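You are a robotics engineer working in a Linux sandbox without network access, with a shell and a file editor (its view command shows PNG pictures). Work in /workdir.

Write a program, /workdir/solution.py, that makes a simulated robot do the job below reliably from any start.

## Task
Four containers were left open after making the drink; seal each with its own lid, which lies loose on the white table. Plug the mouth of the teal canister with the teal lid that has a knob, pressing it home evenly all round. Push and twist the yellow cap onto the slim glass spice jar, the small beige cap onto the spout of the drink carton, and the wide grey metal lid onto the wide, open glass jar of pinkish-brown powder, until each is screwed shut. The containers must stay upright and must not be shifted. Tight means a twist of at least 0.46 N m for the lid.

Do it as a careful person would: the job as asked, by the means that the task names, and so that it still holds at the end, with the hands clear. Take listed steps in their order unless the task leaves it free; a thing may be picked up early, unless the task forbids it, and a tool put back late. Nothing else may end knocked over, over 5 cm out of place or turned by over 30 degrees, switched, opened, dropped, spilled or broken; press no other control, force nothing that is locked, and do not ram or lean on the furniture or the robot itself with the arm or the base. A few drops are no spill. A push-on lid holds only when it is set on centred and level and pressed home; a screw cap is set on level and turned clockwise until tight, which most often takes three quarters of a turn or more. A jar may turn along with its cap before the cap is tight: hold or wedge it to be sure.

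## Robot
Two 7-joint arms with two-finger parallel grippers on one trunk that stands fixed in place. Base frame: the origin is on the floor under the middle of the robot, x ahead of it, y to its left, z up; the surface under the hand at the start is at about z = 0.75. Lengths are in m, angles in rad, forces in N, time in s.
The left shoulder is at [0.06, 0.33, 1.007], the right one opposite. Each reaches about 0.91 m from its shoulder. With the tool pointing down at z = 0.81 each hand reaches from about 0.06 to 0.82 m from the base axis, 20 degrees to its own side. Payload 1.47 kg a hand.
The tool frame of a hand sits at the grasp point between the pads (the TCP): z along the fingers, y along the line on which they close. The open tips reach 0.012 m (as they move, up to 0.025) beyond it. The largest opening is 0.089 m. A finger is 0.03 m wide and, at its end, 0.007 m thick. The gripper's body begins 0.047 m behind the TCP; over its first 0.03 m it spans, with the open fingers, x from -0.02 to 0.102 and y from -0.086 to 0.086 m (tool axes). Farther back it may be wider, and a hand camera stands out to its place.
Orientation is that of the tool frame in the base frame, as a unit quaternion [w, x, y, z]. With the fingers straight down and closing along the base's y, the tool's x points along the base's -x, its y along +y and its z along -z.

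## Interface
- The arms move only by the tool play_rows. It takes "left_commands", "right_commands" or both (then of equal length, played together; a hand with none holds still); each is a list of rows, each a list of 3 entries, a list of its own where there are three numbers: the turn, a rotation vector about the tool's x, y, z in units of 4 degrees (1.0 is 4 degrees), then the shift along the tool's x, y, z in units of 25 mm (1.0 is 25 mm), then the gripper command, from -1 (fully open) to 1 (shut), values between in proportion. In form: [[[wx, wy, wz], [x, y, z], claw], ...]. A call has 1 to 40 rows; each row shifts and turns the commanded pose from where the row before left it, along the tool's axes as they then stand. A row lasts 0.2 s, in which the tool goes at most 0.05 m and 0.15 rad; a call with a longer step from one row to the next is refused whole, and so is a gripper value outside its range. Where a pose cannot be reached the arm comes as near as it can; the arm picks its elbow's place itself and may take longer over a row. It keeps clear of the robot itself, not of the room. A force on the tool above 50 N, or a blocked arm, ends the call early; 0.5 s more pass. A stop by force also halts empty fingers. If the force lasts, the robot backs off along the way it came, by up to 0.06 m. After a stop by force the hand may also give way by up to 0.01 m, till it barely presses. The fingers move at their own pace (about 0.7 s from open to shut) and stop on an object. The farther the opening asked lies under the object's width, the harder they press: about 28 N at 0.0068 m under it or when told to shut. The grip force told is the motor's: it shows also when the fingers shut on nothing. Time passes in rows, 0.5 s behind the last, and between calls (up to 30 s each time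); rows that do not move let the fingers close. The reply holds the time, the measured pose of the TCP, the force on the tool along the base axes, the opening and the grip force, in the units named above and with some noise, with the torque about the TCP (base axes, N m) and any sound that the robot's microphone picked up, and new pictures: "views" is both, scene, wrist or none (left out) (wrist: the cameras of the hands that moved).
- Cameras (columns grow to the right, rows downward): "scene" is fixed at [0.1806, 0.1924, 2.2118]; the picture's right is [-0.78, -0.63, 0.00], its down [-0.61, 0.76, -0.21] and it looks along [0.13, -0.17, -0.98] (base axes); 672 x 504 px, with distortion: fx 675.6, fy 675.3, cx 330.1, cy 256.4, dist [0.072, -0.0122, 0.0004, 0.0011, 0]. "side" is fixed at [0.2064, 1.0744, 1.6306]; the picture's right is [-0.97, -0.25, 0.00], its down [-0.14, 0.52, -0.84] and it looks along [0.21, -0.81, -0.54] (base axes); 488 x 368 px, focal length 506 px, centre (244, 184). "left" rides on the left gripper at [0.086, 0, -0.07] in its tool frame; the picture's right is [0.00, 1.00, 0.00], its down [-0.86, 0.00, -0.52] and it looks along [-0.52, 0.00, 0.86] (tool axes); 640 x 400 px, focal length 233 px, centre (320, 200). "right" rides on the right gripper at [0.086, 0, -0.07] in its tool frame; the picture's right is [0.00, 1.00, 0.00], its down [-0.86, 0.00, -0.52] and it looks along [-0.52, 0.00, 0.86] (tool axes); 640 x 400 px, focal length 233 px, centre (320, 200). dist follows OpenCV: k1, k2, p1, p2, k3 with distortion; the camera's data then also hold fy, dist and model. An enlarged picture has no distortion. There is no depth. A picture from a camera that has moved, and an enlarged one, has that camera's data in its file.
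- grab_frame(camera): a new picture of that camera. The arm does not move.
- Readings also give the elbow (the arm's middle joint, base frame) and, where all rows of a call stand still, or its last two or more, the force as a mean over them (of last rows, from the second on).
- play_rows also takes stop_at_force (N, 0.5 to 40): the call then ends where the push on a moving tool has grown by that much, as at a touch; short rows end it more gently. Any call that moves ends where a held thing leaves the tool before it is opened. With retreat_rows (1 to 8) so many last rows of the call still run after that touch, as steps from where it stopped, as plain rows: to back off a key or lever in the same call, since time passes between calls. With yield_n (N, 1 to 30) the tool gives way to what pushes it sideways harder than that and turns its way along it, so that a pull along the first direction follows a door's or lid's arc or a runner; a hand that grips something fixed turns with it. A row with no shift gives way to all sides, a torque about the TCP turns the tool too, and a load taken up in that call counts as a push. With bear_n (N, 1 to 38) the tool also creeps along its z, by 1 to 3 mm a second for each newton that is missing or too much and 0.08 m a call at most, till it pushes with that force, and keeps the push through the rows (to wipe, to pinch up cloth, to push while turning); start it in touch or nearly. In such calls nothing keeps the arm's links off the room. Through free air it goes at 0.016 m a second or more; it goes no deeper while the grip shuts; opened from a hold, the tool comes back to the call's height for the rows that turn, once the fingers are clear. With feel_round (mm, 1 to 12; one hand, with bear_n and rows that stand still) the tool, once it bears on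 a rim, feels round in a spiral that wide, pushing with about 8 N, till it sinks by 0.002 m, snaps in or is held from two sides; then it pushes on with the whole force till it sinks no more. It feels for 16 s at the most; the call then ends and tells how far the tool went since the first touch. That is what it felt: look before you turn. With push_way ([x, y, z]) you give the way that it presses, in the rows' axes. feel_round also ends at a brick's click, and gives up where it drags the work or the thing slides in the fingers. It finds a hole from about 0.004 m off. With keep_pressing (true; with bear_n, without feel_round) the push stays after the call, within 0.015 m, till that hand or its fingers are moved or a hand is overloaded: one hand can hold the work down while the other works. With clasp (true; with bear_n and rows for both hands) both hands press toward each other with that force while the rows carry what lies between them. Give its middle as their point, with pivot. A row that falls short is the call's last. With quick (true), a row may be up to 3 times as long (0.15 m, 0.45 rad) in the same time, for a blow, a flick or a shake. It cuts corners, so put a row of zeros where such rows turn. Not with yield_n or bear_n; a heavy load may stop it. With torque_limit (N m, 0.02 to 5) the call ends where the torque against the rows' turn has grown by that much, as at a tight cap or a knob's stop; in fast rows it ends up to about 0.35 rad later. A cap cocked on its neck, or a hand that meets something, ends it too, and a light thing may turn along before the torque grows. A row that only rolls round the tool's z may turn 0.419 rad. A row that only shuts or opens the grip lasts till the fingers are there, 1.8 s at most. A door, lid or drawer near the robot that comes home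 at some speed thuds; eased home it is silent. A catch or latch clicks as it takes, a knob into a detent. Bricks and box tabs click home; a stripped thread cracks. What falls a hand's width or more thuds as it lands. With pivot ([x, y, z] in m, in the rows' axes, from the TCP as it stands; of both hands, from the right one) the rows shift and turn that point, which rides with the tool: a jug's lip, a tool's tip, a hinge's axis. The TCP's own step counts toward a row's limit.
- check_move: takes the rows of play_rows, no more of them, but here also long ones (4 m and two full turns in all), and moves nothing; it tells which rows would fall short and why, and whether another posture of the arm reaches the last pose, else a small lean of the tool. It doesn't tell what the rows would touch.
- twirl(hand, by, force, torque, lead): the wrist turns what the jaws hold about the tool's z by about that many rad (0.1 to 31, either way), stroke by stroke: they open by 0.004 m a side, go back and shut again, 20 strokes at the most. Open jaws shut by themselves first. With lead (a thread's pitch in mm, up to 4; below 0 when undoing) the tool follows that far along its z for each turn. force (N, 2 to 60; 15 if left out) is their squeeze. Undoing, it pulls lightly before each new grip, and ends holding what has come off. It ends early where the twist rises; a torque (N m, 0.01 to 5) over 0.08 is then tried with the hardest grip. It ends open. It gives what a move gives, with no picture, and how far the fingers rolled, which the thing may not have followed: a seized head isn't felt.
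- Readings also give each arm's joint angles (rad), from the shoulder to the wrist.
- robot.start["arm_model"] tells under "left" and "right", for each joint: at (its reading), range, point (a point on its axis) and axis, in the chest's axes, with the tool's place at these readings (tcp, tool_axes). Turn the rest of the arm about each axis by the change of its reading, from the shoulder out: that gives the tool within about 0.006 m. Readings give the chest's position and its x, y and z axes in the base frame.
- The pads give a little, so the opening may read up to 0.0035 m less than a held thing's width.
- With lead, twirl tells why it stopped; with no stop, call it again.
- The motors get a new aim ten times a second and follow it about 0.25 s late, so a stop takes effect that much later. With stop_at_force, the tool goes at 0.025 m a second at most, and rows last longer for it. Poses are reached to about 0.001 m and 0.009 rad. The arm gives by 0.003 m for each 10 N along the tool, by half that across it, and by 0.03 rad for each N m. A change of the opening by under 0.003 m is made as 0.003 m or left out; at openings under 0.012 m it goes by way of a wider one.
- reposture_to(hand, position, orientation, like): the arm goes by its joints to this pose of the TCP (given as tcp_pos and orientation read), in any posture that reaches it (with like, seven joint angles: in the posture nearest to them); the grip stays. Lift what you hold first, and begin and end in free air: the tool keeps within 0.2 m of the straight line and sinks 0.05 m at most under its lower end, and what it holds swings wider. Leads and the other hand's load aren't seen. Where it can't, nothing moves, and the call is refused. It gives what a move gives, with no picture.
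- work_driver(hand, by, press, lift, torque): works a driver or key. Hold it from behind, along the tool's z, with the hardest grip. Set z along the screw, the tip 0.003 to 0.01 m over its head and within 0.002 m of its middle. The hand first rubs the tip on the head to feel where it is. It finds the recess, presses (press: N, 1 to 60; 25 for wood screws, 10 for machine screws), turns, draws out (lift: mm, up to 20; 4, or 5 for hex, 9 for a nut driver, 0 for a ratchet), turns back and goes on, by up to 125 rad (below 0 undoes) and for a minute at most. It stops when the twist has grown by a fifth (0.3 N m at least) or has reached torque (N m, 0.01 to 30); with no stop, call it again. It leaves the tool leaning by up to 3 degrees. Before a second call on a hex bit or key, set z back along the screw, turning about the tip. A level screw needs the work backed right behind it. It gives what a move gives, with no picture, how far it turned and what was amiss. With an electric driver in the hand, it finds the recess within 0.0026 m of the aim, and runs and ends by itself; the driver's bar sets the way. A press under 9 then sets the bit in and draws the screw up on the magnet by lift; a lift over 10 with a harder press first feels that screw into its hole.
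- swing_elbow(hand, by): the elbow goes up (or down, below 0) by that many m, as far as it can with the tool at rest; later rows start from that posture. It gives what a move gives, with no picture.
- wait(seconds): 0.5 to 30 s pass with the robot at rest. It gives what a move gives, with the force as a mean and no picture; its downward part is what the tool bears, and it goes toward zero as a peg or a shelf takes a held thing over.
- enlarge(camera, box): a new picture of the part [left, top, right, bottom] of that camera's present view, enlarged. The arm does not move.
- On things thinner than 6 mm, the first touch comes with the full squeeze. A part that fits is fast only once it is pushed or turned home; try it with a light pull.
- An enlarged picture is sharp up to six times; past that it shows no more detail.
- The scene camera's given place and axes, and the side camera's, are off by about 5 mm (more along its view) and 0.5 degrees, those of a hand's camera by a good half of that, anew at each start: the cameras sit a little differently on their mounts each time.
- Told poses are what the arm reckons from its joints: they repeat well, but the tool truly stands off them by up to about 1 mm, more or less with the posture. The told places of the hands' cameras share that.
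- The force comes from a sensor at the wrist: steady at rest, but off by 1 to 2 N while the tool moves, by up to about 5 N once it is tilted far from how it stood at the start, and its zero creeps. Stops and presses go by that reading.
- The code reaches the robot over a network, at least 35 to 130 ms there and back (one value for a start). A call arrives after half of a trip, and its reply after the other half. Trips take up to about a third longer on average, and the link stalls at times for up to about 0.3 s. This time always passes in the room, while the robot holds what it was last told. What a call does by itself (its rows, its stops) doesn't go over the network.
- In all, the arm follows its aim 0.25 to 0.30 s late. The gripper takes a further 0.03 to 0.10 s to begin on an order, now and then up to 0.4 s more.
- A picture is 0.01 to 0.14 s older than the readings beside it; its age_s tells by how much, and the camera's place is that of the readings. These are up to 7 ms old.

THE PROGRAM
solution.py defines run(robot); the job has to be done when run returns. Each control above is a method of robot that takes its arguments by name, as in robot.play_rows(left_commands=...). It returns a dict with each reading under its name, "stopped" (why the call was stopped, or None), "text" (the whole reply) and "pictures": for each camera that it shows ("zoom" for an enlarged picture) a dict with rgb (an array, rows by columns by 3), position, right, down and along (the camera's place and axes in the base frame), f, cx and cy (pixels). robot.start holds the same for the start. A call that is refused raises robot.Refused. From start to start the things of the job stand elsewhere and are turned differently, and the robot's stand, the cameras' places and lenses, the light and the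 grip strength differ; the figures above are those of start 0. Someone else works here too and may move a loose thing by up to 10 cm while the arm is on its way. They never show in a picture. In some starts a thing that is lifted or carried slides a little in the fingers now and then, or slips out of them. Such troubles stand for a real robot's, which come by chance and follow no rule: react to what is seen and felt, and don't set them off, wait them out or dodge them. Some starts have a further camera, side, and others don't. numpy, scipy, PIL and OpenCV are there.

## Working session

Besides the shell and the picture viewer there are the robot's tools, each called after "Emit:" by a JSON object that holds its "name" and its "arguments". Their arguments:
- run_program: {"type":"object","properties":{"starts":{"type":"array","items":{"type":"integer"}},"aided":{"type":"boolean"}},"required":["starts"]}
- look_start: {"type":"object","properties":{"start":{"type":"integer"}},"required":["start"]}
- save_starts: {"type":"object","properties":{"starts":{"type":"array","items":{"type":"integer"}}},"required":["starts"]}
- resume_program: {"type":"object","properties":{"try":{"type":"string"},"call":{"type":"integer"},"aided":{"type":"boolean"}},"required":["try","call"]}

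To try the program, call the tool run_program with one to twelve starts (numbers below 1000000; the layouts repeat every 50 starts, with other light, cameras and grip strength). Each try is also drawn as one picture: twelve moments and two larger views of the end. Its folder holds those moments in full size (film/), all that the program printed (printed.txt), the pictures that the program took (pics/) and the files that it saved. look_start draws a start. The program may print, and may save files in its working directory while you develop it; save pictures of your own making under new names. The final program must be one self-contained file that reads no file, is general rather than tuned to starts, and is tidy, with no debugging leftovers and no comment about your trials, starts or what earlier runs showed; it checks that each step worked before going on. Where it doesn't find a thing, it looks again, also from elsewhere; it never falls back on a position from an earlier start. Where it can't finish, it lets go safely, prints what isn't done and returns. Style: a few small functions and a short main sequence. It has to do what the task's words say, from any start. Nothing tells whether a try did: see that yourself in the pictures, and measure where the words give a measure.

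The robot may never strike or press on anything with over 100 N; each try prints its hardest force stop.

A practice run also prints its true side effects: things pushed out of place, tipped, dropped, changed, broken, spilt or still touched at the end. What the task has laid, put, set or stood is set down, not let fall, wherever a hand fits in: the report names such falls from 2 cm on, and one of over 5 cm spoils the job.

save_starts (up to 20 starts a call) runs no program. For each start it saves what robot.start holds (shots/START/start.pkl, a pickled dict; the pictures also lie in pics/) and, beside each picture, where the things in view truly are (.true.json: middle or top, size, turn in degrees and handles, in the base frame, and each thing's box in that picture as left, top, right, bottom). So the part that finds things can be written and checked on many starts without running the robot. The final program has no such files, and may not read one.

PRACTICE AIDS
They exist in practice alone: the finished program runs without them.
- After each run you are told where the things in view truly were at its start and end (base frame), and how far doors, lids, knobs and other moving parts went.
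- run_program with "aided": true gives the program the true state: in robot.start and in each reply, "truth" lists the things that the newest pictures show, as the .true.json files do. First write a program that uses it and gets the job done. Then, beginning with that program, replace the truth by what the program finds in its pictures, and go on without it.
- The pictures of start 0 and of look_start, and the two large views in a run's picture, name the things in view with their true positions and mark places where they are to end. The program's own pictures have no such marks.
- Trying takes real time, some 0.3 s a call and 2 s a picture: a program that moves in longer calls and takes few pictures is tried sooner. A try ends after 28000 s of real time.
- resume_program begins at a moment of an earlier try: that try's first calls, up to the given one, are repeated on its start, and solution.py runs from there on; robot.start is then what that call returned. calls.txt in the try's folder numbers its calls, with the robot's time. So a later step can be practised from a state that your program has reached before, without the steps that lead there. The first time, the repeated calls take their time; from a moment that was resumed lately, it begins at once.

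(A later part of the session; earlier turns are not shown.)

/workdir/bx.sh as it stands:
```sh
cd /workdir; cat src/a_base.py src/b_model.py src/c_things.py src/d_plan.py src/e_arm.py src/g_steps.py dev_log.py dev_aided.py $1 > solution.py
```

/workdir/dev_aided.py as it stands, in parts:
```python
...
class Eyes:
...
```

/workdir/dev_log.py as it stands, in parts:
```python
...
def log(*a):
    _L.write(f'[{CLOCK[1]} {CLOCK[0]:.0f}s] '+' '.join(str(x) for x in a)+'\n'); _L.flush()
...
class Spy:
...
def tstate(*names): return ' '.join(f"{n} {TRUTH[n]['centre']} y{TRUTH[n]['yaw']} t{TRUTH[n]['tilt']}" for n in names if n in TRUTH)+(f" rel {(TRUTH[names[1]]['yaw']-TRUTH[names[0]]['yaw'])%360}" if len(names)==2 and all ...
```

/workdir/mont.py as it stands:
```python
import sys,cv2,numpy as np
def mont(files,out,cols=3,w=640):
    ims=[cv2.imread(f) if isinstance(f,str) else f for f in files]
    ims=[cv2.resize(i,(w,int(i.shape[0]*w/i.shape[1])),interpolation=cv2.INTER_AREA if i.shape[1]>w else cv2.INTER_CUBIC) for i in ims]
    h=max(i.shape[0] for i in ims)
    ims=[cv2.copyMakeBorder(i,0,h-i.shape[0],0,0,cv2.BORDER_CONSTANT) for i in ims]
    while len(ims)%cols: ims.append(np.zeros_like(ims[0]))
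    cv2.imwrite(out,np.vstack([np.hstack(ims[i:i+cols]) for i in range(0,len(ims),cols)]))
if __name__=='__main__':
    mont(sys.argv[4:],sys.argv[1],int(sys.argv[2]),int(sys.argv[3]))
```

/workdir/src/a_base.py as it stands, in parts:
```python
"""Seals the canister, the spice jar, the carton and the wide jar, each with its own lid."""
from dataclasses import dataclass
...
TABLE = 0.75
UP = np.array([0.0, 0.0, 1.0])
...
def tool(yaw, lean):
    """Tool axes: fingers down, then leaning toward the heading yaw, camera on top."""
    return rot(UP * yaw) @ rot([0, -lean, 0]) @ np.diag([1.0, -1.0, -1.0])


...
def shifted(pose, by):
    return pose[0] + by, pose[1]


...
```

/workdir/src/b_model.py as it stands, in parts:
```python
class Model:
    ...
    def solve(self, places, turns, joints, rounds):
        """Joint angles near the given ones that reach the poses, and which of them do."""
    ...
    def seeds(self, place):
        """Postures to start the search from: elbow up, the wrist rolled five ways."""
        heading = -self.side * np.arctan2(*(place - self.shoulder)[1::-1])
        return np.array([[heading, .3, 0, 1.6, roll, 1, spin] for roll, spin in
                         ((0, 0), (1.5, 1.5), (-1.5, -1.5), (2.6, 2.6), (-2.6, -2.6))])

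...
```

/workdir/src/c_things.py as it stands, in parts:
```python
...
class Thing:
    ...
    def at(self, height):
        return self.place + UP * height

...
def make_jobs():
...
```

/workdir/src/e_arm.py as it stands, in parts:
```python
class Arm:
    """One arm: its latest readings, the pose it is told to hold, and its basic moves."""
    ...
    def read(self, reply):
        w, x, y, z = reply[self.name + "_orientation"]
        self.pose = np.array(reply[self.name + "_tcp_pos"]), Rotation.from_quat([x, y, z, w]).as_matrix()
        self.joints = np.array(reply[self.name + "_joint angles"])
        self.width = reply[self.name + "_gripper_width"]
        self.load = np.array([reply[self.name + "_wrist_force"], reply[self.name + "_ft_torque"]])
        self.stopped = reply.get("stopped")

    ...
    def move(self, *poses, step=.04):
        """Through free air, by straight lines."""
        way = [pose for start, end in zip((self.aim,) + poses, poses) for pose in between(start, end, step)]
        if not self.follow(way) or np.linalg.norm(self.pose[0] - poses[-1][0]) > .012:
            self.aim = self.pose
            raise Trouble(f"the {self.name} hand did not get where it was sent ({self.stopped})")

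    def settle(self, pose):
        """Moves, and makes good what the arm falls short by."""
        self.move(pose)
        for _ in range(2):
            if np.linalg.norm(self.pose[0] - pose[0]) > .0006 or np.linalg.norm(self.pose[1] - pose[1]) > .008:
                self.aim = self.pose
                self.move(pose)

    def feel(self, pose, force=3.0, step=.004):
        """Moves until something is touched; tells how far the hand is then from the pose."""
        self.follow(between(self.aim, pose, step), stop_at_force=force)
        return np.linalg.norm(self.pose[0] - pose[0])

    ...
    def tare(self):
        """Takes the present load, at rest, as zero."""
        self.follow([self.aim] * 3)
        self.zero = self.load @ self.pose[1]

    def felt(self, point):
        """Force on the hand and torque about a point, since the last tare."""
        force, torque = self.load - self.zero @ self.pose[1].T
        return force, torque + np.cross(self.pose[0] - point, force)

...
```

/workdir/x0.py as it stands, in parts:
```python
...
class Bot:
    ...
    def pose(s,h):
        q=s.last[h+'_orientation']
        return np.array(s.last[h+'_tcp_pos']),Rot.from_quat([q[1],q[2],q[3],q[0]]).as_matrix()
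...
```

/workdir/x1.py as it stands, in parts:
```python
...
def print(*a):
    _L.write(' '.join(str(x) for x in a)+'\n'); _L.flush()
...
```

Emit:
{"name": "run_program", "arguments": {"starts": [34,5,15,17,0,21,7,9,25,29], "aided": true}}

```text
start 34: the program ran to its end; ended at 241 s after 201 calls; force stops 0; side effects: none; picture: runs/032_start34/film.png
truly, at the start (base frame, m): canister middle [0.325, -0.114, 0.817], turned 30.0 degrees; spice jar middle [0.538, 0.032, 0.8], turned -133.0 degrees; almond drink carton middle [0.583, -0.228, 0.851], turned -40.0 degrees; carob jar middle [0.619, 0.222, 0.801], turned -34.0 degrees; lid middle [0.43, -0.252, 0.755], turned -90.0 degrees; lid middle [0.5, 0.248, 0.759], turned -90.0 degrees
truly, at the end (base frame, m): canister middle [0.325, -0.114, 0.817], turned 30.0 degrees; spice jar middle [0.538, 0.032, 0.8], turned -133.0 degrees; almond drink carton middle [0.583, -0.228, 0.851], turned -40.0 degrees; carob jar middle [0.618, 0.221, 0.801], turned -64.0 degrees; lid middle [0.618, 0.221, 0.849], turned 178.0 degrees; lid middle [0.5, 0.248, 0.759], turned -90.0 degrees; lid middle [0.65, 0.068, 0.772], turned -90.0 degrees; kitchen scale tare button middle [0.572, 0.44, 0.769], slid to -0.0 (shut 0.0, open 0.002); small dish middle [0.775, 0.068, 0.763], turned -90.0 degrees; kitchen scale middle [0.655, 0.5, 0.759], turned -87.0 degrees; painted mug middle [0.85, -0.07, 0.801], turned -90.0 degrees; syrup bottle middle [0.975, 0.12, 0.833], turned -96.0 degrees; syrup bottle flip lid middle [0.975, 0.12, 0.921], turned to -0.0 degrees (shut 0.0, open 150.0); lid middle [0.95, 0.43, 0.859], turned -82.0 degrees; almonds jar middle [0.95, 0.43, 0.806], turned -82.0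 degrees; teaspoon middle [0.77, -0.172, 0.757], turned -90.0 degrees
truly, parts that move: kitchen scale tare button slides from 0 (shut) to 2 (open) mm: -0 at the start, -0 to -0 on the way, -0 at the end; syrup bottle flip lid turns from 0 (shut) to 150 (open) degrees: -0 at the start, -0 to -0 on the way, -0 at the end

start 5: the program ran to its end; ended at 248 s after 210 calls; force stops 1, the hardest at 52 N; side effects: none; picture: runs/032_start5/film.png
truly, at the start (base frame, m): canister middle [0.611, -0.203, 0.817], turned 14.0 degrees; spice jar middle [0.644, -0.059, 0.8], turned -40.0 degrees; almond drink carton middle [0.37, -0.21, 0.851], turned -108.0 degrees; carob jar middle [0.522, 0.055, 0.801], turned -88.0 degrees; lid middle [0.529, 0.22, 0.759], turned -90.0 degrees
truly, at the end (base frame, m): canister middle [0.611, -0.203, 0.817], turned 14.0 degrees; spice jar middle [0.644, -0.059, 0.8], turned -40.0 degrees; almond drink carton middle [0.37, -0.21, 0.851], turned -108.0 degrees; carob jar middle [0.521, 0.057, 0.801], turned -130.0 degrees; lid middle [0.521, 0.057, 0.849], turned -73.0 degrees; lid middle [0.529, 0.22, 0.759], turned -90.0 degrees; lid middle [0.679, 0.04, 0.772], turned -90.0 degrees; small dish middle [0.804, 0.04, 0.763], turned -90.0 degrees; lid middle [0.459, -0.28, 0.755], turned -90.0 degrees; painted mug middle [0.879, -0.098, 0.801], turned -90.0 degrees; teaspoon middle [0.799, -0.2, 0.757], turned -90.0 degrees
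truly, parts that move: kitchen scale tare button slides from 0 (shut) to 2 (open) mm: -0 at the start, -0 to -0 on the way, -0 at the end

start 15: the program ran to its end; ended at 28 s after 30 calls; force stops 0; side effects: none; picture: runs/032_start15/film.png
truly, at the start (base frame, m): canister middle [0.376, -0.03, 0.817], turned 179.0 degrees; spice jar middle [0.847, 0.168, 0.8], turned 129.0 degrees; almond drink carton middle [0.447, -0.372, 0.851], turned -77.0 degrees; carob jar middle [0.728, 0.155, 0.801], turned -92.0 degrees; lid middle [0.584, 0.22, 0.759], turned -90.0 degrees
truly, at the end (base frame, m): canister middle [0.376, -0.03, 0.817], turned 179.0 degrees; spice jar middle [0.847, 0.168, 0.8], turned 129.0 degrees; almond drink carton middle [0.447, -0.372, 0.851], turned -77.0 degrees; carob jar middle [0.728, 0.155, 0.801], turned -92.0 degrees; lid middle [0.663, 0.308, 0.757], turned -88.0 degrees; lid middle [0.584, 0.22, 0.759], turned -90.0 degrees; kitchen scale tare button middle [0.622, 0.44, 0.769], slid to -0.0 (shut 0.0, open 0.002); kitchen scale middle [0.705, 0.5, 0.759], turned -87.0 degrees; lid middle [0.734, 0.04, 0.772], turned -90.0 degrees; small dish middle [0.859, 0.04, 0.763], turned -90.0 degrees; lid middle [1.0, 0.43, 0.859], turned -82.0 degrees; almonds jar middle [1.0, 0.43, 0.806], turned -82.0 degrees; mug middle [0.935, 0.585, 0.797], turned 60.0 degrees; syrup bottle middle [1.025, 0.12, 0.833], turned -96.0 degrees; syrup bottle flip lid middle [1.025, 0.12, 0.921], turned to -0.0 degrees (shut 0.0, open 150.0)
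truly, parts that move: kitchen scale tare button slides from 0 (shut) to 2 (open) mm: -0 at the start, -0 to -0 on the way, -0 at the end; syrup bottle flip lid turns from 0 (shut) to 150 (open) degrees: -0 at the start, -0 to -0 on the way, -0 at the end

start 17: the program ran to its end; ended at 320 s after 245 calls; force stops 0; side effects: none; picture: runs/032_start17/film.png
truly, at the start (base frame, m): canister middle [0.354, -0.051, 0.817], turned 107.0 degrees; spice jar middle [0.631, -0.102, 0.8], turned 42.0 degrees; almond drink carton middle [0.44, -0.181, 0.851], turned -19.0 degrees; carob jar middle [0.768, 0.123, 0.801], turned 40.0 degrees; lid middle [0.58, 0.17, 0.759], turned -90.0 degrees
truly, at the end (base frame, m): canister middle [0.354, -0.051, 0.817], turned 107.0 degrees; spice jar middle [0.631, -0.102, 0.8], turned 42.0 degrees; almond drink carton middle [0.44, -0.181, 0.851], turned -19.0 degrees; carob jar middle [0.765, 0.122, 0.801], turned 169.0 degrees; lid middle [0.765, 0.122, 0.849], turned 167.0 degrees; lid middle [0.73, -0.01, 0.772], turned -90.0 degrees; small dish middle [0.855, -0.01, 0.763], turned -90.0 degrees; lid middle [0.58, 0.17, 0.759], turned -90.0 degrees; syrup bottle middle [1.025, 0.07, 0.833], turned -96.0 degrees; syrup bottle flip lid middle [1.025, 0.07, 0.921], turned to -0.0 degrees (shut 0.0, open 150.0); kitchen scale tare button middle [0.622, 0.39, 0.769], slid to -0.0 (shut 0.0, open 0.002); painted mug middle [0.93, -0.148, 0.801], turned -90.0 degrees; kitchen scale middle [0.705, 0.45, 0.759], turned -87.0 degrees; almonds jar middle [1.0, 0.38, 0.806], turned -82.0 degrees; lid middle [1.0, 0.38, 0.859], turned -82.0 degrees; teaspoon middle [0.85, -0.25, 0.757], turned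 -90.0 degrees
truly, parts that move: kitchen scale tare button slides from 0 (shut) to 2 (open) mm: -0 at the start, -0 to -0 on the way, -0 at the end; syrup bottle flip lid turns from 0 (shut) to 150 (open) degrees: -0 at the start, -0 to -0 on the way, -0 at the end

start 0: the program ran to its end; ended at 259 s after 196 calls; force stops 0; side effects: none; picture: runs/032_start0/film.png
truly, at the start (base frame, m): canister middle [0.563, -0.198, 0.817], turned -97.0 degrees; spice jar middle [0.28, 0.123, 0.8], turned 157.0 degrees; almond drink carton middle [0.264, -0.053, 0.851], turned -117.0 degrees; carob jar middle [0.785, 0.1, 0.801], turned -1.0 degrees; lid middle [0.345, -0.28, 0.755], turned -90.0 degrees; lid middle [0.415, 0.22, 0.759], turned -90.0 degrees
truly, at the end (base frame, m): canister middle [0.563, -0.198, 0.817], turned -97.0 degrees; spice jar middle [0.28, 0.123, 0.8], turned 157.0 degrees; almond drink carton middle [0.264, -0.053, 0.851], turned -117.0 degrees; carob jar middle [0.78, 0.102, 0.801], turned -36.0 degrees; lid middle [0.78, 0.102, 0.849], turned -15.0 degrees; small dish middle [0.689, 0.04, 0.763], turned -90.0 degrees; syrup bottle middle [0.925, 0.12, 0.833], turned -96.0 degrees; syrup bottle flip lid middle [0.925, 0.12, 0.921], turned to -0.0 degrees (shut 0.0, open 150.0); painted mug middle [0.765, -0.098, 0.801], turned -90.0 degrees; lid middle [0.565, 0.04, 0.772], turned -90.0 degrees; cereal bowl middle [0.87, -0.21, 0.784], turned -90.0 degrees; almonds jar middle [0.9, 0.43, 0.806], turned -82.0 degrees; teaspoon middle [0.685, -0.2, 0.757], turned -90.0 degrees; lid middle [0.9, 0.43, 0.859], turned -82.0 degrees; lid middle [0.415, 0.22, 0.759], turned -90.0 degrees; kitchen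 scale tare button middle [0.522, 0.44, 0.769], slid to -0.0 (shut 0.0, open 0.002)
truly, parts that move: kitchen scale tare button slides from 0 (shut) to 2 (open) mm: -0 at the start, -0 to -0 on the way, -0 at the end; syrup bottle flip lid turns from 0 (shut) to 150 (open) degrees: -0 at the start, -0 to -0 on the way, -0 at the end

start 21: the program ran to its end; ended at 261 s after 195 calls; force stops 0; side effects: none; picture: runs/032_start21/film.png
truly, at the start (base frame, m): canister middle [0.383, -0.172, 0.817], turned 79.0 degrees; spice jar middle [0.528, 0.155, 0.8], turned 64.0 degrees; almond drink carton middle [0.345, -0.313, 0.851], turned -58.0 degrees; carob jar middle [0.693, 0.245, 0.801], turned 62.0 degrees; lid middle [0.435, -0.28, 0.755], turned -90.0 degrees; lid middle [0.505, 0.22, 0.759], turned -90.0 degrees
truly, at the end (base frame, m): canister middle [0.383, -0.172, 0.817], turned 79.0 degrees; spice jar middle [0.528, 0.155, 0.8], turned 64.0 degrees; almond drink carton middle [0.345, -0.313, 0.851], turned -58.0 degrees; carob jar middle [0.69, 0.247, 0.801], turned -11.0 degrees; lid middle [0.69, 0.247, 0.849], turned 137.0 degrees; lid middle [0.505, 0.22, 0.759], turned -90.0 degrees; lid middle [0.655, 0.04, 0.772], turned -90.0 degrees; kitchen scale tare button middle [0.622, 0.44, 0.769], slid to -0.0 (shut 0.0, open 0.002); small dish middle [0.78, 0.04, 0.763], turned -90.0 degrees; kitchen scale middle [0.705, 0.5, 0.759], turned -87.0 degrees; lid middle [1.0, 0.43, 0.859], turned -82.0 degrees; painted mug middle [0.855, -0.098, 0.801], turned -90.0 degrees; almonds jar middle [1.0, 0.43, 0.806], turned -82.0 degrees; mug middle [0.935, 0.585, 0.797], turned 60.0 degrees
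truly, parts that move: kitchen scale tare button slides from 0 (shut) to 2 (open) mm: -0 at the start, -0 to -0 on the way, -0 at the end; syrup bottle flip lid turns from 0 (shut) to 150 (open) degrees: -0 at the start, -0 to -0 on the way, -0 at the end

start 7: the program ran to its end; ended at 60 s after 62 calls; force stops 0; side effects: carob jar/cap is still touched; picture: runs/032_start7/film.png
truly, at the start (base frame, m): canister middle [0.429, 0.097, 0.817], turned -124.0 degrees; spice jar middle [0.47, 0.294, 0.8], turned 143.0 degrees; almond drink carton middle [0.37, -0.197, 0.851], turned -152.0 degrees; carob jar middle [0.729, 0.206, 0.801], turned 45.0 degrees; lid middle [0.55, 0.251, 0.759], turned -90.0 degrees; lid middle [0.63, 0.341, 0.757], turned -90.0 degrees; kitchen scale tare button middle [0.622, 0.44, 0.769], slid to -0.0 (shut 0.0, open 0.002)
truly, at the end (base frame, m): canister middle [0.429, 0.097, 0.817], turned -124.0 degrees; spice jar middle [0.47, 0.294, 0.8], turned 143.0 degrees; almond drink carton middle [0.37, -0.197, 0.851], turned -152.0 degrees; carob jar middle [0.729, 0.206, 0.801], turned 45.0 degrees; lid middle [0.699, 0.211, 0.988], turned -100.0 degrees; lid middle [0.7, 0.071, 0.772], turned -90.0 degrees; lid middle [0.55, 0.251, 0.759], turned -90.0 degrees; small dish middle [0.825, 0.071, 0.763], turned -90.0 degrees; kitchen scale tare button middle [0.622, 0.44, 0.769], slid to -0.0 (shut 0.0, open 0.002); syrup bottle flip lid middle [1.025, 0.12, 0.921], turned to -0.0 degrees (shut 0.0, open 150.0); kitchen scale middle [0.705, 0.5, 0.759], turned -87.0 degrees; syrup bottle middle [1.025, 0.12, 0.833], turned -96.0 degrees; painted mug middle [0.9, -0.067, 0.801], turned -90.0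 degrees; lid middle [1.0, 0.43, 0.859], turned -82.0 degrees; almonds jar middle [1.0, 0.43, 0.806], turned -82.0 degrees
truly, parts that move: kitchen scale tare button slides from 0 (shut) to 2 (open) mm: -0 at the start, -0 to -0 on the way, -0 at the end; syrup bottle flip lid turns from 0 (shut) to 150 (open) degrees: -0 at the start, -0 to -0 on the way, -0 at the end

start 9: the program crashed; ended at 34 s after 32 calls; force stops 0; side effects: carob jar/cap is still touched; picture: runs/032_start9/film.png
truly, at the start (base frame, m): canister middle [0.478, -0.133, 0.817], turned 120.0 degrees; spice jar middle [0.83, 0.232, 0.8], turned -39.0 degrees; almond drink carton middle [0.801, -0.284, 0.851], turned -33.0 degrees; carob jar middle [0.8, 0.119, 0.801], turned 40.0 degrees; lid middle [0.639, 0.17, 0.759], turned -90.0 degrees
truly, at the end (base frame, m): canister middle [0.478, -0.133, 0.817], turned 120.0 degrees; spice jar middle [0.83, 0.232, 0.8], turned -39.0 degrees; almond drink carton middle [0.801, -0.284, 0.851], turned -33.0 degrees; carob jar middle [0.8, 0.119, 0.801], turned 40.0 degrees; lid middle [0.534, 0.241, 1.089], turned -90.0 degrees; lid middle [0.639, 0.17, 0.759], turned -90.0 degrees; kitchen scale tare button middle [0.672, 0.39, 0.769], slid to -0.0 (shut 0.0, open 0.002)
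truly, parts that move: kitchen scale tare button slides from 0 (shut) to 2 (open) mm: -0 at the start, -0 to -0 on the way, -0 at the end; syrup bottle flip lid turns from 0 (shut) to 150 (open) degrees: -0 at the start, -0 to -0 on the way, -0 at the end
^
  File "solution.py", line 697, in seal
    set_on(put, job, pick_up(pick, lid, eyes), eyes)
    ~~~~~~^^^^^^^^^^^^^^^^^^^^^^^^^^^^^^^^^^^^^^^^^^
  File "solution.py", line 634, in g
    r=f(*a,**k); log(name,show(r,*a)); return r
  File "solution.py", line 450, in set_on
    arm.enter(route)
    ~~~~~~~~~^^^^^^^
  File "solution.py", line 407, in enter
    self.travel(route.poses[-1], route.joints[-1])
    ~~~~~~~~~~~^^^^^^^^^^^^^^^^^^^^^^^^^^^^^^^^^^^
  File "solution.py", line 390, in travel
    raise Trouble(f"the {self.name} arm finds no way ({refusal})")
<run_path>.Trouble: the left arm finds no way (it found no way there; nothing moved)

During handling of the above exception, another exception occurred:

Traceback (most recent call last):
  File "solution.py", line 387, in travel
    self.read(self.robot.reposture_to(hand=self.name, position=pose[0].tolist(),
              ~~~~~~~~~~~~~~~~~~~~~~~^^^^^^^^^^^^^^^^^^^^^^^^^^^^^^^^^^^^^^^^^^^
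  File "solution.py", line 623, in g
    try: o=f(**k)
           ~^^^^^
Refused: it found no way there; nothing moved

During handling of the above exception, another exception occurred:

Traceback (most recent call last):
  File "solution.py", line 685, in run
    for a in arms: a.park()
                   ~~~~~~^^
  File "solution.py", line 402, in park
    self.visit([.3, self.model.side * .47, 1.17], self.model.side * .4, 0)
    ~~~~~~~~~~^^^^^^^^^^^^^^^^^^^^^^^^^^^^^^^^^^^^^^^^^^^^^^^^^^^^^^^^^^^^
  File "solution.py", line 399, in visit
    self.travel(pose, self.model.solve(pose[0], pose[1][None], self.model.seeds(pose[0])[:1], 30)[0][0])
    ~~~~~~~~~~~^^^^^^^^^^^^^^^^^^^^^^^^^^^^^^^^^^^^^^^^^^^^^^^^^^^^^^^^^^^^^^^^^^^^^^^^^^^^^^^^^^^^^^^^^
  File "solution.py", line 390, in travel
    raise Trouble(f"the {self.name} arm finds no way ({refusal})")
<run_path>.Trouble: the left arm finds no way (it found no way there; nothing moved)

start 25: the program ran to its end; ended at 316 s after 240 calls; force stops 0; side effects: none; picture: runs/032_start25/film.png
truly, at the start (base frame, m): canister middle [0.371, 0.077, 0.817], turned 104.0 degrees; spice jar middle [0.545, -0.057, 0.8], turned -167.0 degrees; almond drink carton middle [0.536, -0.225, 0.851], turned -144.0 degrees; carob jar middle [0.798, 0.174, 0.801], turned 142.0 degrees; lid middle [0.482, 0.22, 0.759], turned -90.0 degrees; lid middle [0.412, -0.28, 0.755], turned -90.0 degrees
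truly, at the end (base frame, m): canister middle [0.371, 0.077, 0.817], turned 104.0 degrees; spice jar middle [0.545, -0.057, 0.8], turned -167.0 degrees; almond drink carton middle [0.536, -0.225, 0.851], turned -144.0 degrees; carob jar middle [0.79, 0.174, 0.801], turned -37.0 degrees; lid middle [0.79, 0.174, 0.849], turned 11.0 degrees; small dish middle [0.757, 0.04, 0.763], turned -90.0 degrees; syrup bottle middle [0.925, 0.12, 0.833], turned -96.0 degrees; syrup bottle flip lid middle [0.925, 0.12, 0.921], turned to -0.0 degrees (shut 0.0, open 150.0); lid middle [0.632, 0.04, 0.772], turned -90.0 degrees; painted mug middle [0.832, -0.098, 0.801], turned -90.0 degrees; almonds jar middle [0.9, 0.43, 0.806], turned -82.0 degrees; lid middle [0.9, 0.43, 0.859], turned -82.0 degrees; lid middle [0.482, 0.22, 0.759], turned -90.0 degrees; kitchen scale middle [0.605, 0.5, 0.759], turned -87.0 degrees; kitchen scale tare button middle [0.522, 0.441, 0.769], slid to -0.0 (shut 0.0, open 0.002); mug middle [0.835, 0.585, 0.797], turned 60.0 degrees
truly, parts that move: kitchen scale tare button slides from 0 (shut) to 2 (open) mm: -0 at the start, -0 to -0 on the way, -0 at the end; syrup bottle flip lid turns from 0 (shut) to 150 (open) degrees: -0 at the start, -0 to -0 on the way, -0 at the end

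start 29: the program ran to its end; ended at 300 s after 206 calls; force stops 1, the hardest at 53 N; side effects: none; picture: runs/032_start29/film.png
truly, at the start (base frame, m): canister middle [0.333, 0.112, 0.817], turned 154.0 degrees; spice jar middle [0.773, 0.198, 0.8], turned 106.0 degrees; almond drink carton middle [0.366, -0.032, 0.851], turned -142.0 degrees; carob jar middle [0.933, 0.316, 0.801], turned 1.0 degrees; lid middle [0.537, 0.27, 0.759], turned -90.0 degrees
truly, at the end (base frame, m): canister middle [0.333, 0.112, 0.817], turned 154.0 degrees; spice jar middle [0.773, 0.198, 0.8], turned 106.0 degrees; almond drink carton middle [0.366, -0.032, 0.851], turned -142.0 degrees; carob jar middle [0.934, 0.317, 0.801], turned -75.0 degrees
truly, parts that move: kitchen scale tare button slides from 0 (shut) to 2 (open) mm: -0 at the start, -0 to -0 on the way, -0 at the end; syrup bottle flip lid turns from 0 (shut) to 150 (open) degrees: -0 at the start, -0 to -0 on the way, -0 at the end
```

```bash
cd /workdir; for d in runs/032_*; do echo == $d; grep -v "TEXT\|known\|plan_\|^      \|pick_up\|give\|touch \|] [01]\.[0-9]* [-0]" $d/log.txt | sed 's/wide jar/J/;s/grey lid.*rel/rel/;s/True rot//' | cut -c1-130; grep "] [01]\.[0-9]* [-0]" $d/log.txt | python -c "
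import sys,re
for l in sys.stdin:
    n=re.findall(r'-?\d+\.\d*',l); print('%s/%.2f/%s'%(n[1][:5],float(n[7]),n[-1][:-2]),end=' ')
print()"; done
```

```text
== runs/032_start0
[36 34s]    in hand [ 0.174  -0.2761 -0.5715] tilt 0
[41 42s] set_on J [0.785, 0.1, 0.802] y-1.0 t0
[103 136s] twist 0.181 J [0.782, 0.1, 0.801] y-15.0 t0 rel 35.0
[103 136s] left yaw -55 lean 0 stroke 0.3 score 0.62 q [-0.59  1.82  1.57  1.22 -0.15  0.61 -1.69]
[119 164s]    ->  [-0.0003 -0.0036 -0.1896] [-0.9967 -2.2983 29.9991] [-0.1302  0.0708  0.3244]
[122 167s]     J [0.781, 0.1, 0.801] y-20.0 t0 rel 29.0
[132 182s]    ->  [ 0.0039  0.0095 -0.1954] [-1.7371 -1.0151 28.7047] [0.0627 0.0281 0.3236]
[135 184s]     J [0.781, 0.101, 0.801] y-25.0 t0 rel 24.0
[144 199s]    ->  [-0.0015  0.0087 -0.1897] [-2.9928 -0.3124 30.0038] [-0.0793  0.0762  0.2392]
[147 202s]     J [0.781, 0.102, 0.801] y-35.0 t0 rel 23.0
[196 259s] JOB grey lid None
0.001/0.06/23 0.006/-0.02/24 0.015/0.71/23 0.022/0.21/23 0.029/0.46/22 0.034/0.32/23 0.039/0.65/23 0.047/0.65/22 0.061/0.59/22 0.066/0.66/21 0.080/0.73/21 0.089/0.78/20 
== runs/032_start15
[30 28s] TROUBLE the left hand did not get where it was sent (stopped in row 4 (left hand): the held thing left the tool; the comm

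== runs/032_start17
[32 30s]    in hand [0.2039 0.6743 0.3905] tilt 0
[37 37s] set_on J [0.767, 0.124, 0.801] y40.0 t0
[147 202s] twist 0.080 J [0.765, 0.121, 0.801] y-170.0 t0 rel 12.0
[147 202s] left yaw -55 lean 0 stroke 0.3 score 0.61 q [-0.69  1.74  1.47  1.35  0.01  0.59 -1.78]
[164 230s]    ->  [-0.0027  0.0016 -0.1894] [-1.8266  0.7585 30.5142] [-0.1042 -0.028   0.3148]
[167 233s]     J [0.766, 0.121, 0.801] y-177.0 t0 rel 8.0
[177 248s]    ->  [-0.0014  0.0036 -0.1851] [-0.9569  0.9499 31.1105] [-0.2959  0.133   0.2202]
[180 250s]     J [0.765, 0.121, 0.801] y179.0 t0 rel 2.0
[190 265s]    ->  [ 0.0036 -0.0002 -0.1825] [-4.3335 -0.7836 31.0954] [0.1766 0.0907 0.2954]
[193 268s]     J [0.765, 0.123, 0.801] y169.0 t0 rel 2.0
[245 320s] JOB grey lid None
-0.00/0.03/2 0.004/0.16/3 0.009/0.14/3 0.016/0.30/2 0.023/0.64/2 0.032/0.65/1 0.039/0.61/1 0.045/0.68/1 0.052/0.69/0 0.068/0.70/359 0.075/0.75/0 0.088/0.74/359 0.092/0.80/359 
== runs/032_start21
[36 40s]    in hand [-0.9278  0.5862  0.4968] tilt 0
[41 47s] set_on J [0.694, 0.246, 0.802] y62.0 t0
[103 141s] twist 0.158 J [0.692, 0.246, 0.801] y7.0 t0 rel 161.0
[103 141s] left yaw -30 lean 0 stroke 0.3 score 0.62 q [-1.23  1.88  1.38  2.05 -0.42 -0.03 -1.51]
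[120 170s]    ->  [-0.006  -0.0035 -0.1856] [-1.6623 -1.4513 30.3016] [0.234  0.0905 0.4387]
[123 174s]     J [0.691, 0.247, 0.801] y3.0 t0 rel 157.0
[132 188s]    ->  [-0.      0.0093 -0.1884] [-0.0337 -1.0336 35.671 ] [0.0553 0.0452 0.5555]
[135 191s]     J [0.691, 0.247, 0.801] y-2.0 t0 rel 151.0
[144 205s]    ->  [-0.004  -0.0031 -0.187 ] [-0.2276 -1.638  35.5993] [-0.154   0.1038  0.4368]
[147 208s]     J [0.691, 0.246, 0.801] y-11.0 t0 rel 151.0
[195 261s] JOB grey lid None
-0.00/0.01/151 0.007/0.10/150 0.013/0.36/150 0.015/0.43/150 0.020/0.59/151 0.034/0.63/150 0.038/0.66/150 0.052/0.68/149 0.057/0.70/149 0.070/0.71/148 0.078/0.76/147 
== runs/032_start25
[35 38s]    in hand [-1.4496 -0.3244  0.6431] tilt 1
[39 44s] set_on J [0.797, 0.175, 0.802] y141.0 t0
[133 186s] twist 0.169 J [0.793, 0.173, 0.801] y-15.0 t0 rel 60.0
[133 186s] left yaw -50 lean 0 stroke 0.3 score 0.62 q [-0.71  1.79  1.53  1.25 -0.08  0.62 -1.73]
[149 216s]    ->  [-0.0001  0.0028 -0.1854] [-2.7932 -0.8478 30.5885] [ 0.1831 -0.0018  0.3852]
[152 219s]     J [0.793, 0.174, 0.801] y-22.0 t0 rel 58.0
[162 234s]    ->  [ 0.0015  0.0032 -0.1804] [-0.2045 -0.0937 28.4017] [-0.0211 -0.0292  0.4892]
[165 237s]     J [0.793, 0.174, 0.801] y-26.0 t0 rel 52.0
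[175 252s]    ->  [ 0.0048  0.006  -0.1887] [-0.459   0.6928 29.0886] [0.0156 0.0612 0.4089]
[178 255s]     J [0.792, 0.175, 0.801] y-37.0 t0 rel 52.0
[240 316s] JOB grey lid None
-0.00/0.03/52 0.003/-0.01/52 0.006/-0.03/52 0.015/0.43/51 0.024/0.54/51 0.034/0.27/50 0.042/0.62/50 0.053/0.28/49 0.061/0.59/49 0.071/0.63/50 0.078/0.64/49 0.088/0.66/49 0.095/0.58/49 0.107/0.68/48 0.116/0.65/48 0.120/0.64/48 0.140/0.59/48 0.148/0.59/48 
== runs/032_start29
[34 39s]    in hand [-0.023   0.5878 -0.5466] tilt 0
[39 48s] set_on J [0.933, 0.315, 0.801] y1.0 t0
[158 222s] twist 0.155 J [0.935, 0.315, 0.801] y-63.0 t0 rel 2.0
[158 222s] left yaw -20 lean 0 stroke 0.1 score 0.22 q [-0.28  1.94  2.16  0.58 -0.71  0.31 -1.55]
[175 255s]    ->  [-0.0028 -0.0052 -0.1812] [ 6.6954  0.3868 27.2017] [-0.0595  0.0575  0.107 ]
[178 258s]     J [0.933, 0.315, 0.801] y-69.0 t0 rel 358.0
[188 274s]    ->  [ 0.011   0.0074 -0.1916] [-1.0442  1.652  30.3989] [0.0547 0.0135 0.1131]
[191 277s]     J [0.934, 0.317, 0.801] y-75.0 t0 rel 353.0
[201 290s]    -> False rot [0.0003 0.0144 0.    ] [-1.2717  0.5994  3.9011] [-0.0196  0.0142 -0.1007]
[204 292s]     J [0.934, 0.317, 0.801] y-75.0 t0 rel 353.0
[206 300s] JOB grey lid None

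== runs/032_start34
[36 36s]    in hand [ 0.4321 -0.597   0.0017] tilt 0
[41 43s] set_on J [0.619, 0.222, 0.802] y-34.0 t0
[95 122s] twist 0.201 J [0.618, 0.221, 0.801] y-42.0 t0 rel 258.0
[95 122s] left yaw -30 lean 0 stroke 0.3 score 0.62 q [-1.37  1.83  1.26  2.34 -0.45 -0.19 -1.51]
[112 147s]    ->  [-0.0036 -0.0031 -0.187 ] [-1.5371  0.4085 30.6085] [0.0925 0.1096 0.2997]
[115 149s]     J [0.618, 0.221, 0.801] y-47.0 t0 rel 253.0
[125 164s]    ->  [-0.001  -0.0009 -0.1861] [-0.7932 -1.227  42.0966] [0.1087 0.0892 0.5117]
[128 167s]     J [0.617, 0.222, 0.801] y-51.0 t0 rel 247.0
[137 181s]    ->  [ 0.0012  0.0052 -0.1799] [-0.5861 -0.8723 41.9889] [0.0599 0.1484 0.4969]
[140 184s]     J [0.616, 0.221, 0.801] y-61.0 t0 rel 247.0
[201 242s] JOB grey lid None
-0.00/-0.00/246 0.006/0.06/246 0.010/0.25/247 0.017/0.40/246 0.018/0.48/246 0.029/0.62/246 0.035/0.63/245 0.047/0.66/245 0.057/0.66/245 0.064/0.69/245 0.074/0.70/244 0.084/0.71/243 0.099/0.73/243 0.104/0.71/242 0.119/0.68/242 0.125/0.63/242 0.137/0.62/242 0.143/0.72/242 
== runs/032_start5
[34 33s]    in hand [-0.4917 -0.1455 -0.3   ] tilt 0
[44 40s]    in hand [ 0.6336  0.8083 -1.099 ] tilt 0
[49 47s] set_on J [0.522, 0.055, 0.802] y-88.0 t0
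[105 130s] twist 0.151 J [0.521, 0.056, 0.801] y-116.0 t0 rel 74.0
[105 130s] left yaw -90 lean 0 stroke 0.3 score 0.54 q [-0.13  0.77  0.26  1.81  1.26  1.54 -2.54]
[120 154s]    ->  [ 0.0012  0.0089 -0.1813] [ 0.0554  1.2897 30.7304] [0.051  0.0228 0.2178]
[123 156s]     J [0.521, 0.057, 0.801] y-120.0 t0 rel 68.0
[132 171s]    ->  [-0.0024 -0.0059 -0.1822] [ 0.3789 -1.0064 44.4772] [0.0079 0.0815 0.4474]
[135 174s]     J [0.521, 0.057, 0.801] y-124.0 t0 rel 61.0
[145 187s]    -> False rot [ 0.005   0.0117 -0.1182] [-0.1729 -0.3988  0.8451] [-0.0031 -0.0772 -0.0062]
[148 189s]     J [0.521, 0.057, 0.801] y-131.0 t0 rel 61.0
[210 248s] JOB grey lid None
-0.00/-0.00/61 0.005/0.07/61 0.007/0.08/61 0.014/0.42/60 0.022/0.59/61 0.030/0.61/61 0.035/0.63/60 0.052/0.62/60 0.058/0.61/60 0.065/0.60/60 0.080/0.66/60 0.086/0.68/59 0.100/0.63/59 0.105/0.71/58 0.114/0.71/58 0.126/0.75/57 0.138/0.75/56 0.138/0.74/56 
== runs/032_start7
[36 34s]    in hand [-0.6558  0.76   -0.2028] tilt 0
[46 42s]    in hand [ 0.3797 -0.163   0.0008] tilt 1
[56 50s]    in hand [ 0.2182 -0.7458 -1.2988] tilt 1
[62 60s] TROUBLE the grey lid does not go onto the J

== runs/032_start9
[31 34s] REFUSED reposture_to it found no way there; nothing moved
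[31 34s] TROUBLE the left arm finds no way (it found no way there; nothing moved)
[32 34s] REFUSED reposture_to it found no way there; nothing moved
```

```bash
cd /workdir
for s in 7 9 15; do echo == $s; cut -c1-260 runs/032_start$s/log.txt | tail -22; done; python mont.py v/m32.png 3 520 $(ls runs/032_start7/pics/*zoom*.png | tail -2) $(ls runs/032_start7/film/*.png | tail -1) $(ls runs/032_start9/film/*.png | tail -1) $(ls runs/032_start15/film/*.png | tail -1) $(ls runs/032_start15/pics/*zoom*.png | tail -1)
```

```text
== 7
[14 12s] known ['canister', 'spice jar', 'carton', 'wide jar', 'yellow cap', 'grey lid']
[14 12s] plan_carry 
      left yaw 0 lean 0 stroke 0.0 score 1.00 q [-0.02  0.59  0.    1.81 -0.    0.74 -0.02]
      left yaw 350 lean 0 stroke 1.4 score 1.48 q [ 0.05  0.87  0.24  1.06 -0.2   1.22 -1.3 ]
[29 28s] pick_up (array([-0.0003, -0.0002,  0.0231]), 0.0612)
[36 34s]    in hand [-0.6558  0.76   -0.2028] tilt 0
[46 42s]    in hand [ 0.3797 -0.163   0.0008] tilt 1
[56 50s]    in hand [ 0.2182 -0.7458 -1.2988] tilt 1
[62 60s] TROUBLE the grey lid does not go onto the wide jar
== 9
[14 12s] known ['canister', 'spice jar', 'carton', 'wide jar', 'yellow cap']
[14 12s] plan_carry 
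      left yaw 20 lean 0.6 stroke 0.0 score 0.82 q [ 0.62  0.77 -0.52  1.9  -0.05  0.05  0.72]
      left yaw 10 lean 0.6 stroke 1.4 score 1.36 q [-0.28  1.24  1.    0.93 -0.46  0.95 -0.95]
[29 31s] pick_up (array([-0.0144,  0.    ,  0.0242]), 0.0608)
[31 34s] REFUSED reposture_to it found no way there; nothing moved
[31 34s] TROUBLE the left arm finds no way (it found no way there; nothing moved)
[32 34s] REFUSED reposture_to it found no way there; nothing moved
== 15
[14 11s] known ['canister', 'spice jar', 'carton', 'wide jar', 'yellow cap']
[14 11s] plan_carry 
      left yaw 10 lean 0.35 stroke 0.0 score 0.89 q [-0.09  0.56  0.11  2.   -0.45  0.27  0.58]
      left yaw 340 lean 0.35 stroke 1.4 score 1.45 q [ 0.05  0.92  0.18  0.99  0.22  1.25 -1.66]
[29 26s] pick_up (array([-0.01  ,  0.0001,  0.0249]), 0.0604)
[30 28s]    TEXT: play_rows ['stopped in row 4 (left hand): the held thing left the tool; the commanded pose is now the measured one']
[30 28s] TROUBLE the left hand did not get where it was sent (stopped in row 4 (left hand): the held thing left the tool; the commanded pose is now the measured one)
```

View /workdir/v/m32.png

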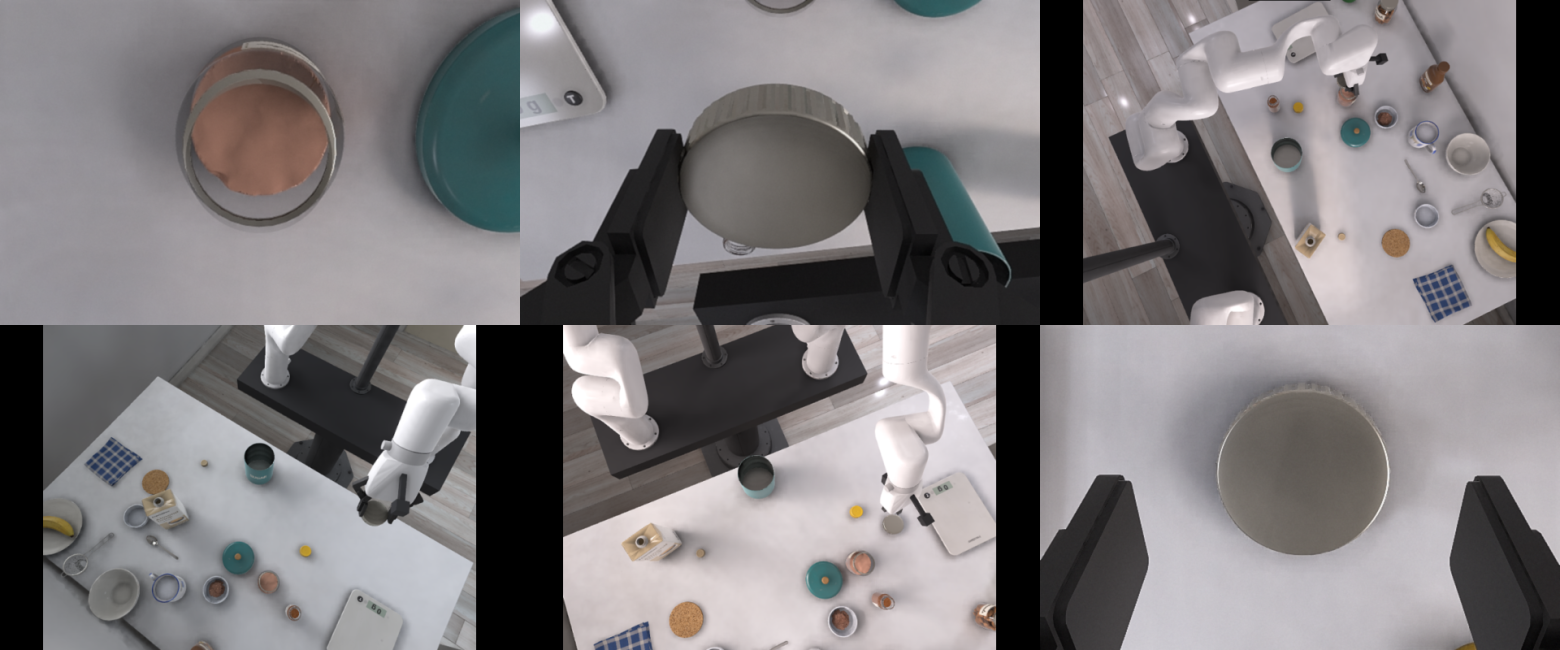

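```bash
cd /workdir && sed -n 29,42p runs/032_start7/calls.txt | tr '\n' ';'; cat > dev_f11.py <<'EOF'
def run(robot):
    robot=Spy(robot); arms=[Arm(robot,'left'),Arm(robot,'right')]; eyes=Eyes(robot); arm=arms[0]; arm.claw=1.0
    jobs=make_jobs(); job=jobs[3]; lid=job.lid; c=job.container
    log(arm.joints,arm.pose[0],arm.pose[1][:,2])
    if abs(arm.pose[1][2,2])<.9:
        for nm,pl,y,l,like in (('park',[.3,.47,1.17],.4,0,1),('park nolike',[.3,.47,1.17],.4,0,0),('same',arm.pose[0].tolist(),0,0,1),('same2',(arm.pose[0]+[.05,0,.05]).tolist(),0,0,1)):
            x,yy,z,w=Rotation.from_matrix(tool(y,l)).as_quat(); q=arm.model.solve(np.array(pl),tool(y,l)[None],arm.model.seeds(np.array(pl))[:1],30)[0][0]
            try: arm.read(robot.reposture_to(hand='left',position=pl,orientation=[w,x,yy,z],**({'like':q.tolist()} if like else {}))); log(nm,'ok',q,arm.joints); break
            except robot.Refused: log(nm,'no',q)
        return
    robot.grab_frame(camera='left'); c.place=np.array([.729,.206,TABLE]); axes=tool(np.radians(350),0)
    foot=(np.array(TRUTH['grey lid']['centre'])-UP*lid.height/2-arm.pose[0])@arm.pose[1]; log(foot)
    for off in ((0,0),(.001,0),(.002,0),(.003,0),(-.001,0),(-.002,0),(-.003,0),(0,.001),(0,.002),(0,.003),(0,-.001),(0,-.002),(0,-.003)):
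        home=c.at(job.seat)-axes@foot+[*off,0],axes; clear=shifted(home,UP*(c.height-job.seat+.004))
        arm.settle(clear); arm.tare(); arm.feel(shifted(home,UP*-.003),4.0,.002); d=(arm.pose[0]-home[0])*1000; f=np.ravel(arm.felt(arm.pose[0])); st=arm.stopped
        robot.grab_frame(camera='left'); log(off,d,f,str(st)[:40],tstate('wide jar','grey lid'))
        arm.move(clear)
EOF
sh bx.sh dev_f11.py
```

```text
29 28.1 s play_rows;30 31.0 s play_rows;31 32.1 s reposture_to;32 33.8 s play_rows;33 33.8 s grab_frame;34 33.9 s enlarge;35 34.0 s grab_frame;36 34.0 s enlarge;37 35.4 s play_rows;38 36.9 s play_rows;39 38.4 s play_rows;40 39.1 s play_rows;41 40.6 s play_rows;42 42.1 s play_rows;
```

Emit:
{"name": "resume_program", "arguments": {"try": "032_start7", "call": 36, "aided": true}}

```text
start 7: the program ran to its end; ended at 106 s after 81 calls; force stops 0; side effects: carob jar/cap is still touched; picture: runs/033_start7/film.png
truly, at the start (base frame, m): canister middle [0.429, 0.097, 0.817], turned -124.0 degrees; spice jar middle [0.47, 0.294, 0.8], turned 143.0 degrees; almond drink carton middle [0.37, -0.197, 0.851], turned -152.0 degrees; carob jar middle [0.729, 0.206, 0.801], turned 45.0 degrees; lid middle [0.55, 0.251, 0.759], turned -90.0 degrees; lid middle [0.63, 0.341, 0.757], turned -90.0 degrees; kitchen scale tare button middle [0.622, 0.44, 0.769], slid to -0.0 (shut 0.0, open 0.002)
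truly, at the end (base frame, m): canister middle [0.429, 0.097, 0.817], turned -124.0 degrees; spice jar middle [0.47, 0.294, 0.8], turned 143.0 degrees; almond drink carton middle [0.37, -0.197, 0.851], turned -152.0 degrees; carob jar middle [0.727, 0.208, 0.801], turned 46.0 degrees; lid middle [0.729, 0.204, 0.864], turned -100.0 degrees; lid middle [0.7, 0.071, 0.772], turned -90.0 degrees; small dish middle [0.825, 0.071, 0.763], turned -90.0 degrees; lid middle [0.55, 0.251, 0.759], turned -90.0 degrees; kitchen scale tare button middle [0.622, 0.44, 0.769], slid to -0.0 (shut 0.0, open 0.002); syrup bottle flip lid middle [1.025, 0.12, 0.921], turned to -0.0 degrees (shut 0.0, open 150.0); syrup bottle middle [1.025, 0.12, 0.833], turned -96.0 degrees; kitchen scale middle [0.705, 0.5, 0.759], turned -87.0 degrees; painted mug middle [0.9, -0.067, 0.801], turned -90.0 degrees; lid middle [1.0, 0.43, 0.859], turned -82.0 degrees; almonds jar middle [1.0, 0.43, 0.806], turned -82.0 degrees; teaspoon middle [0.82, -0.169, 0.757], turned -90.0 degrees
truly, parts that move: kitchen scale tare button slides from 0 (shut) to 2 (open) mm: -0 at the start, -0 to -0 on the way, -0 at the end; syrup bottle flip lid turns from 0 (shut) to 150 (open) degrees: -0 at the start, -0 to -0 on the way, -0 at the end
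```

Emit:
{"name": "resume_program", "arguments": {"try": "032_start9", "call": 30, "aided": true}}

```text
start 9: the program ran to its end; ended at 36 s after 2 calls; force stops 0; side effects: carob jar/cap is still touched; picture: runs/034_start9/film.png
truly, at the start (base frame, m): canister middle [0.478, -0.133, 0.817], turned 120.0 degrees; spice jar middle [0.83, 0.232, 0.8], turned -39.0 degrees; almond drink carton middle [0.801, -0.284, 0.851], turned -33.0 degrees; carob jar middle [0.8, 0.119, 0.801], turned 40.0 degrees; lid middle [0.639, 0.17, 0.759], turned -90.0 degrees
truly, at the end (base frame, m): canister middle [0.478, -0.133, 0.817], turned 120.0 degrees; spice jar middle [0.83, 0.232, 0.8], turned -39.0 degrees; almond drink carton middle [0.801, -0.284, 0.851], turned -33.0 degrees; carob jar middle [0.8, 0.119, 0.801], turned 40.0 degrees; lid middle [0.291, 0.467, 1.151], turned -84.0 degrees
truly, parts that move: kitchen scale tare button slides from 0 (shut) to 2 (open) mm: -0 at the start, -0 to -0 on the way, -0 at the end; syrup bottle flip lid turns from 0 (shut) to 150 (open) degrees: -0 at the start, -0 to -0 on the way, -0 at the end
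```

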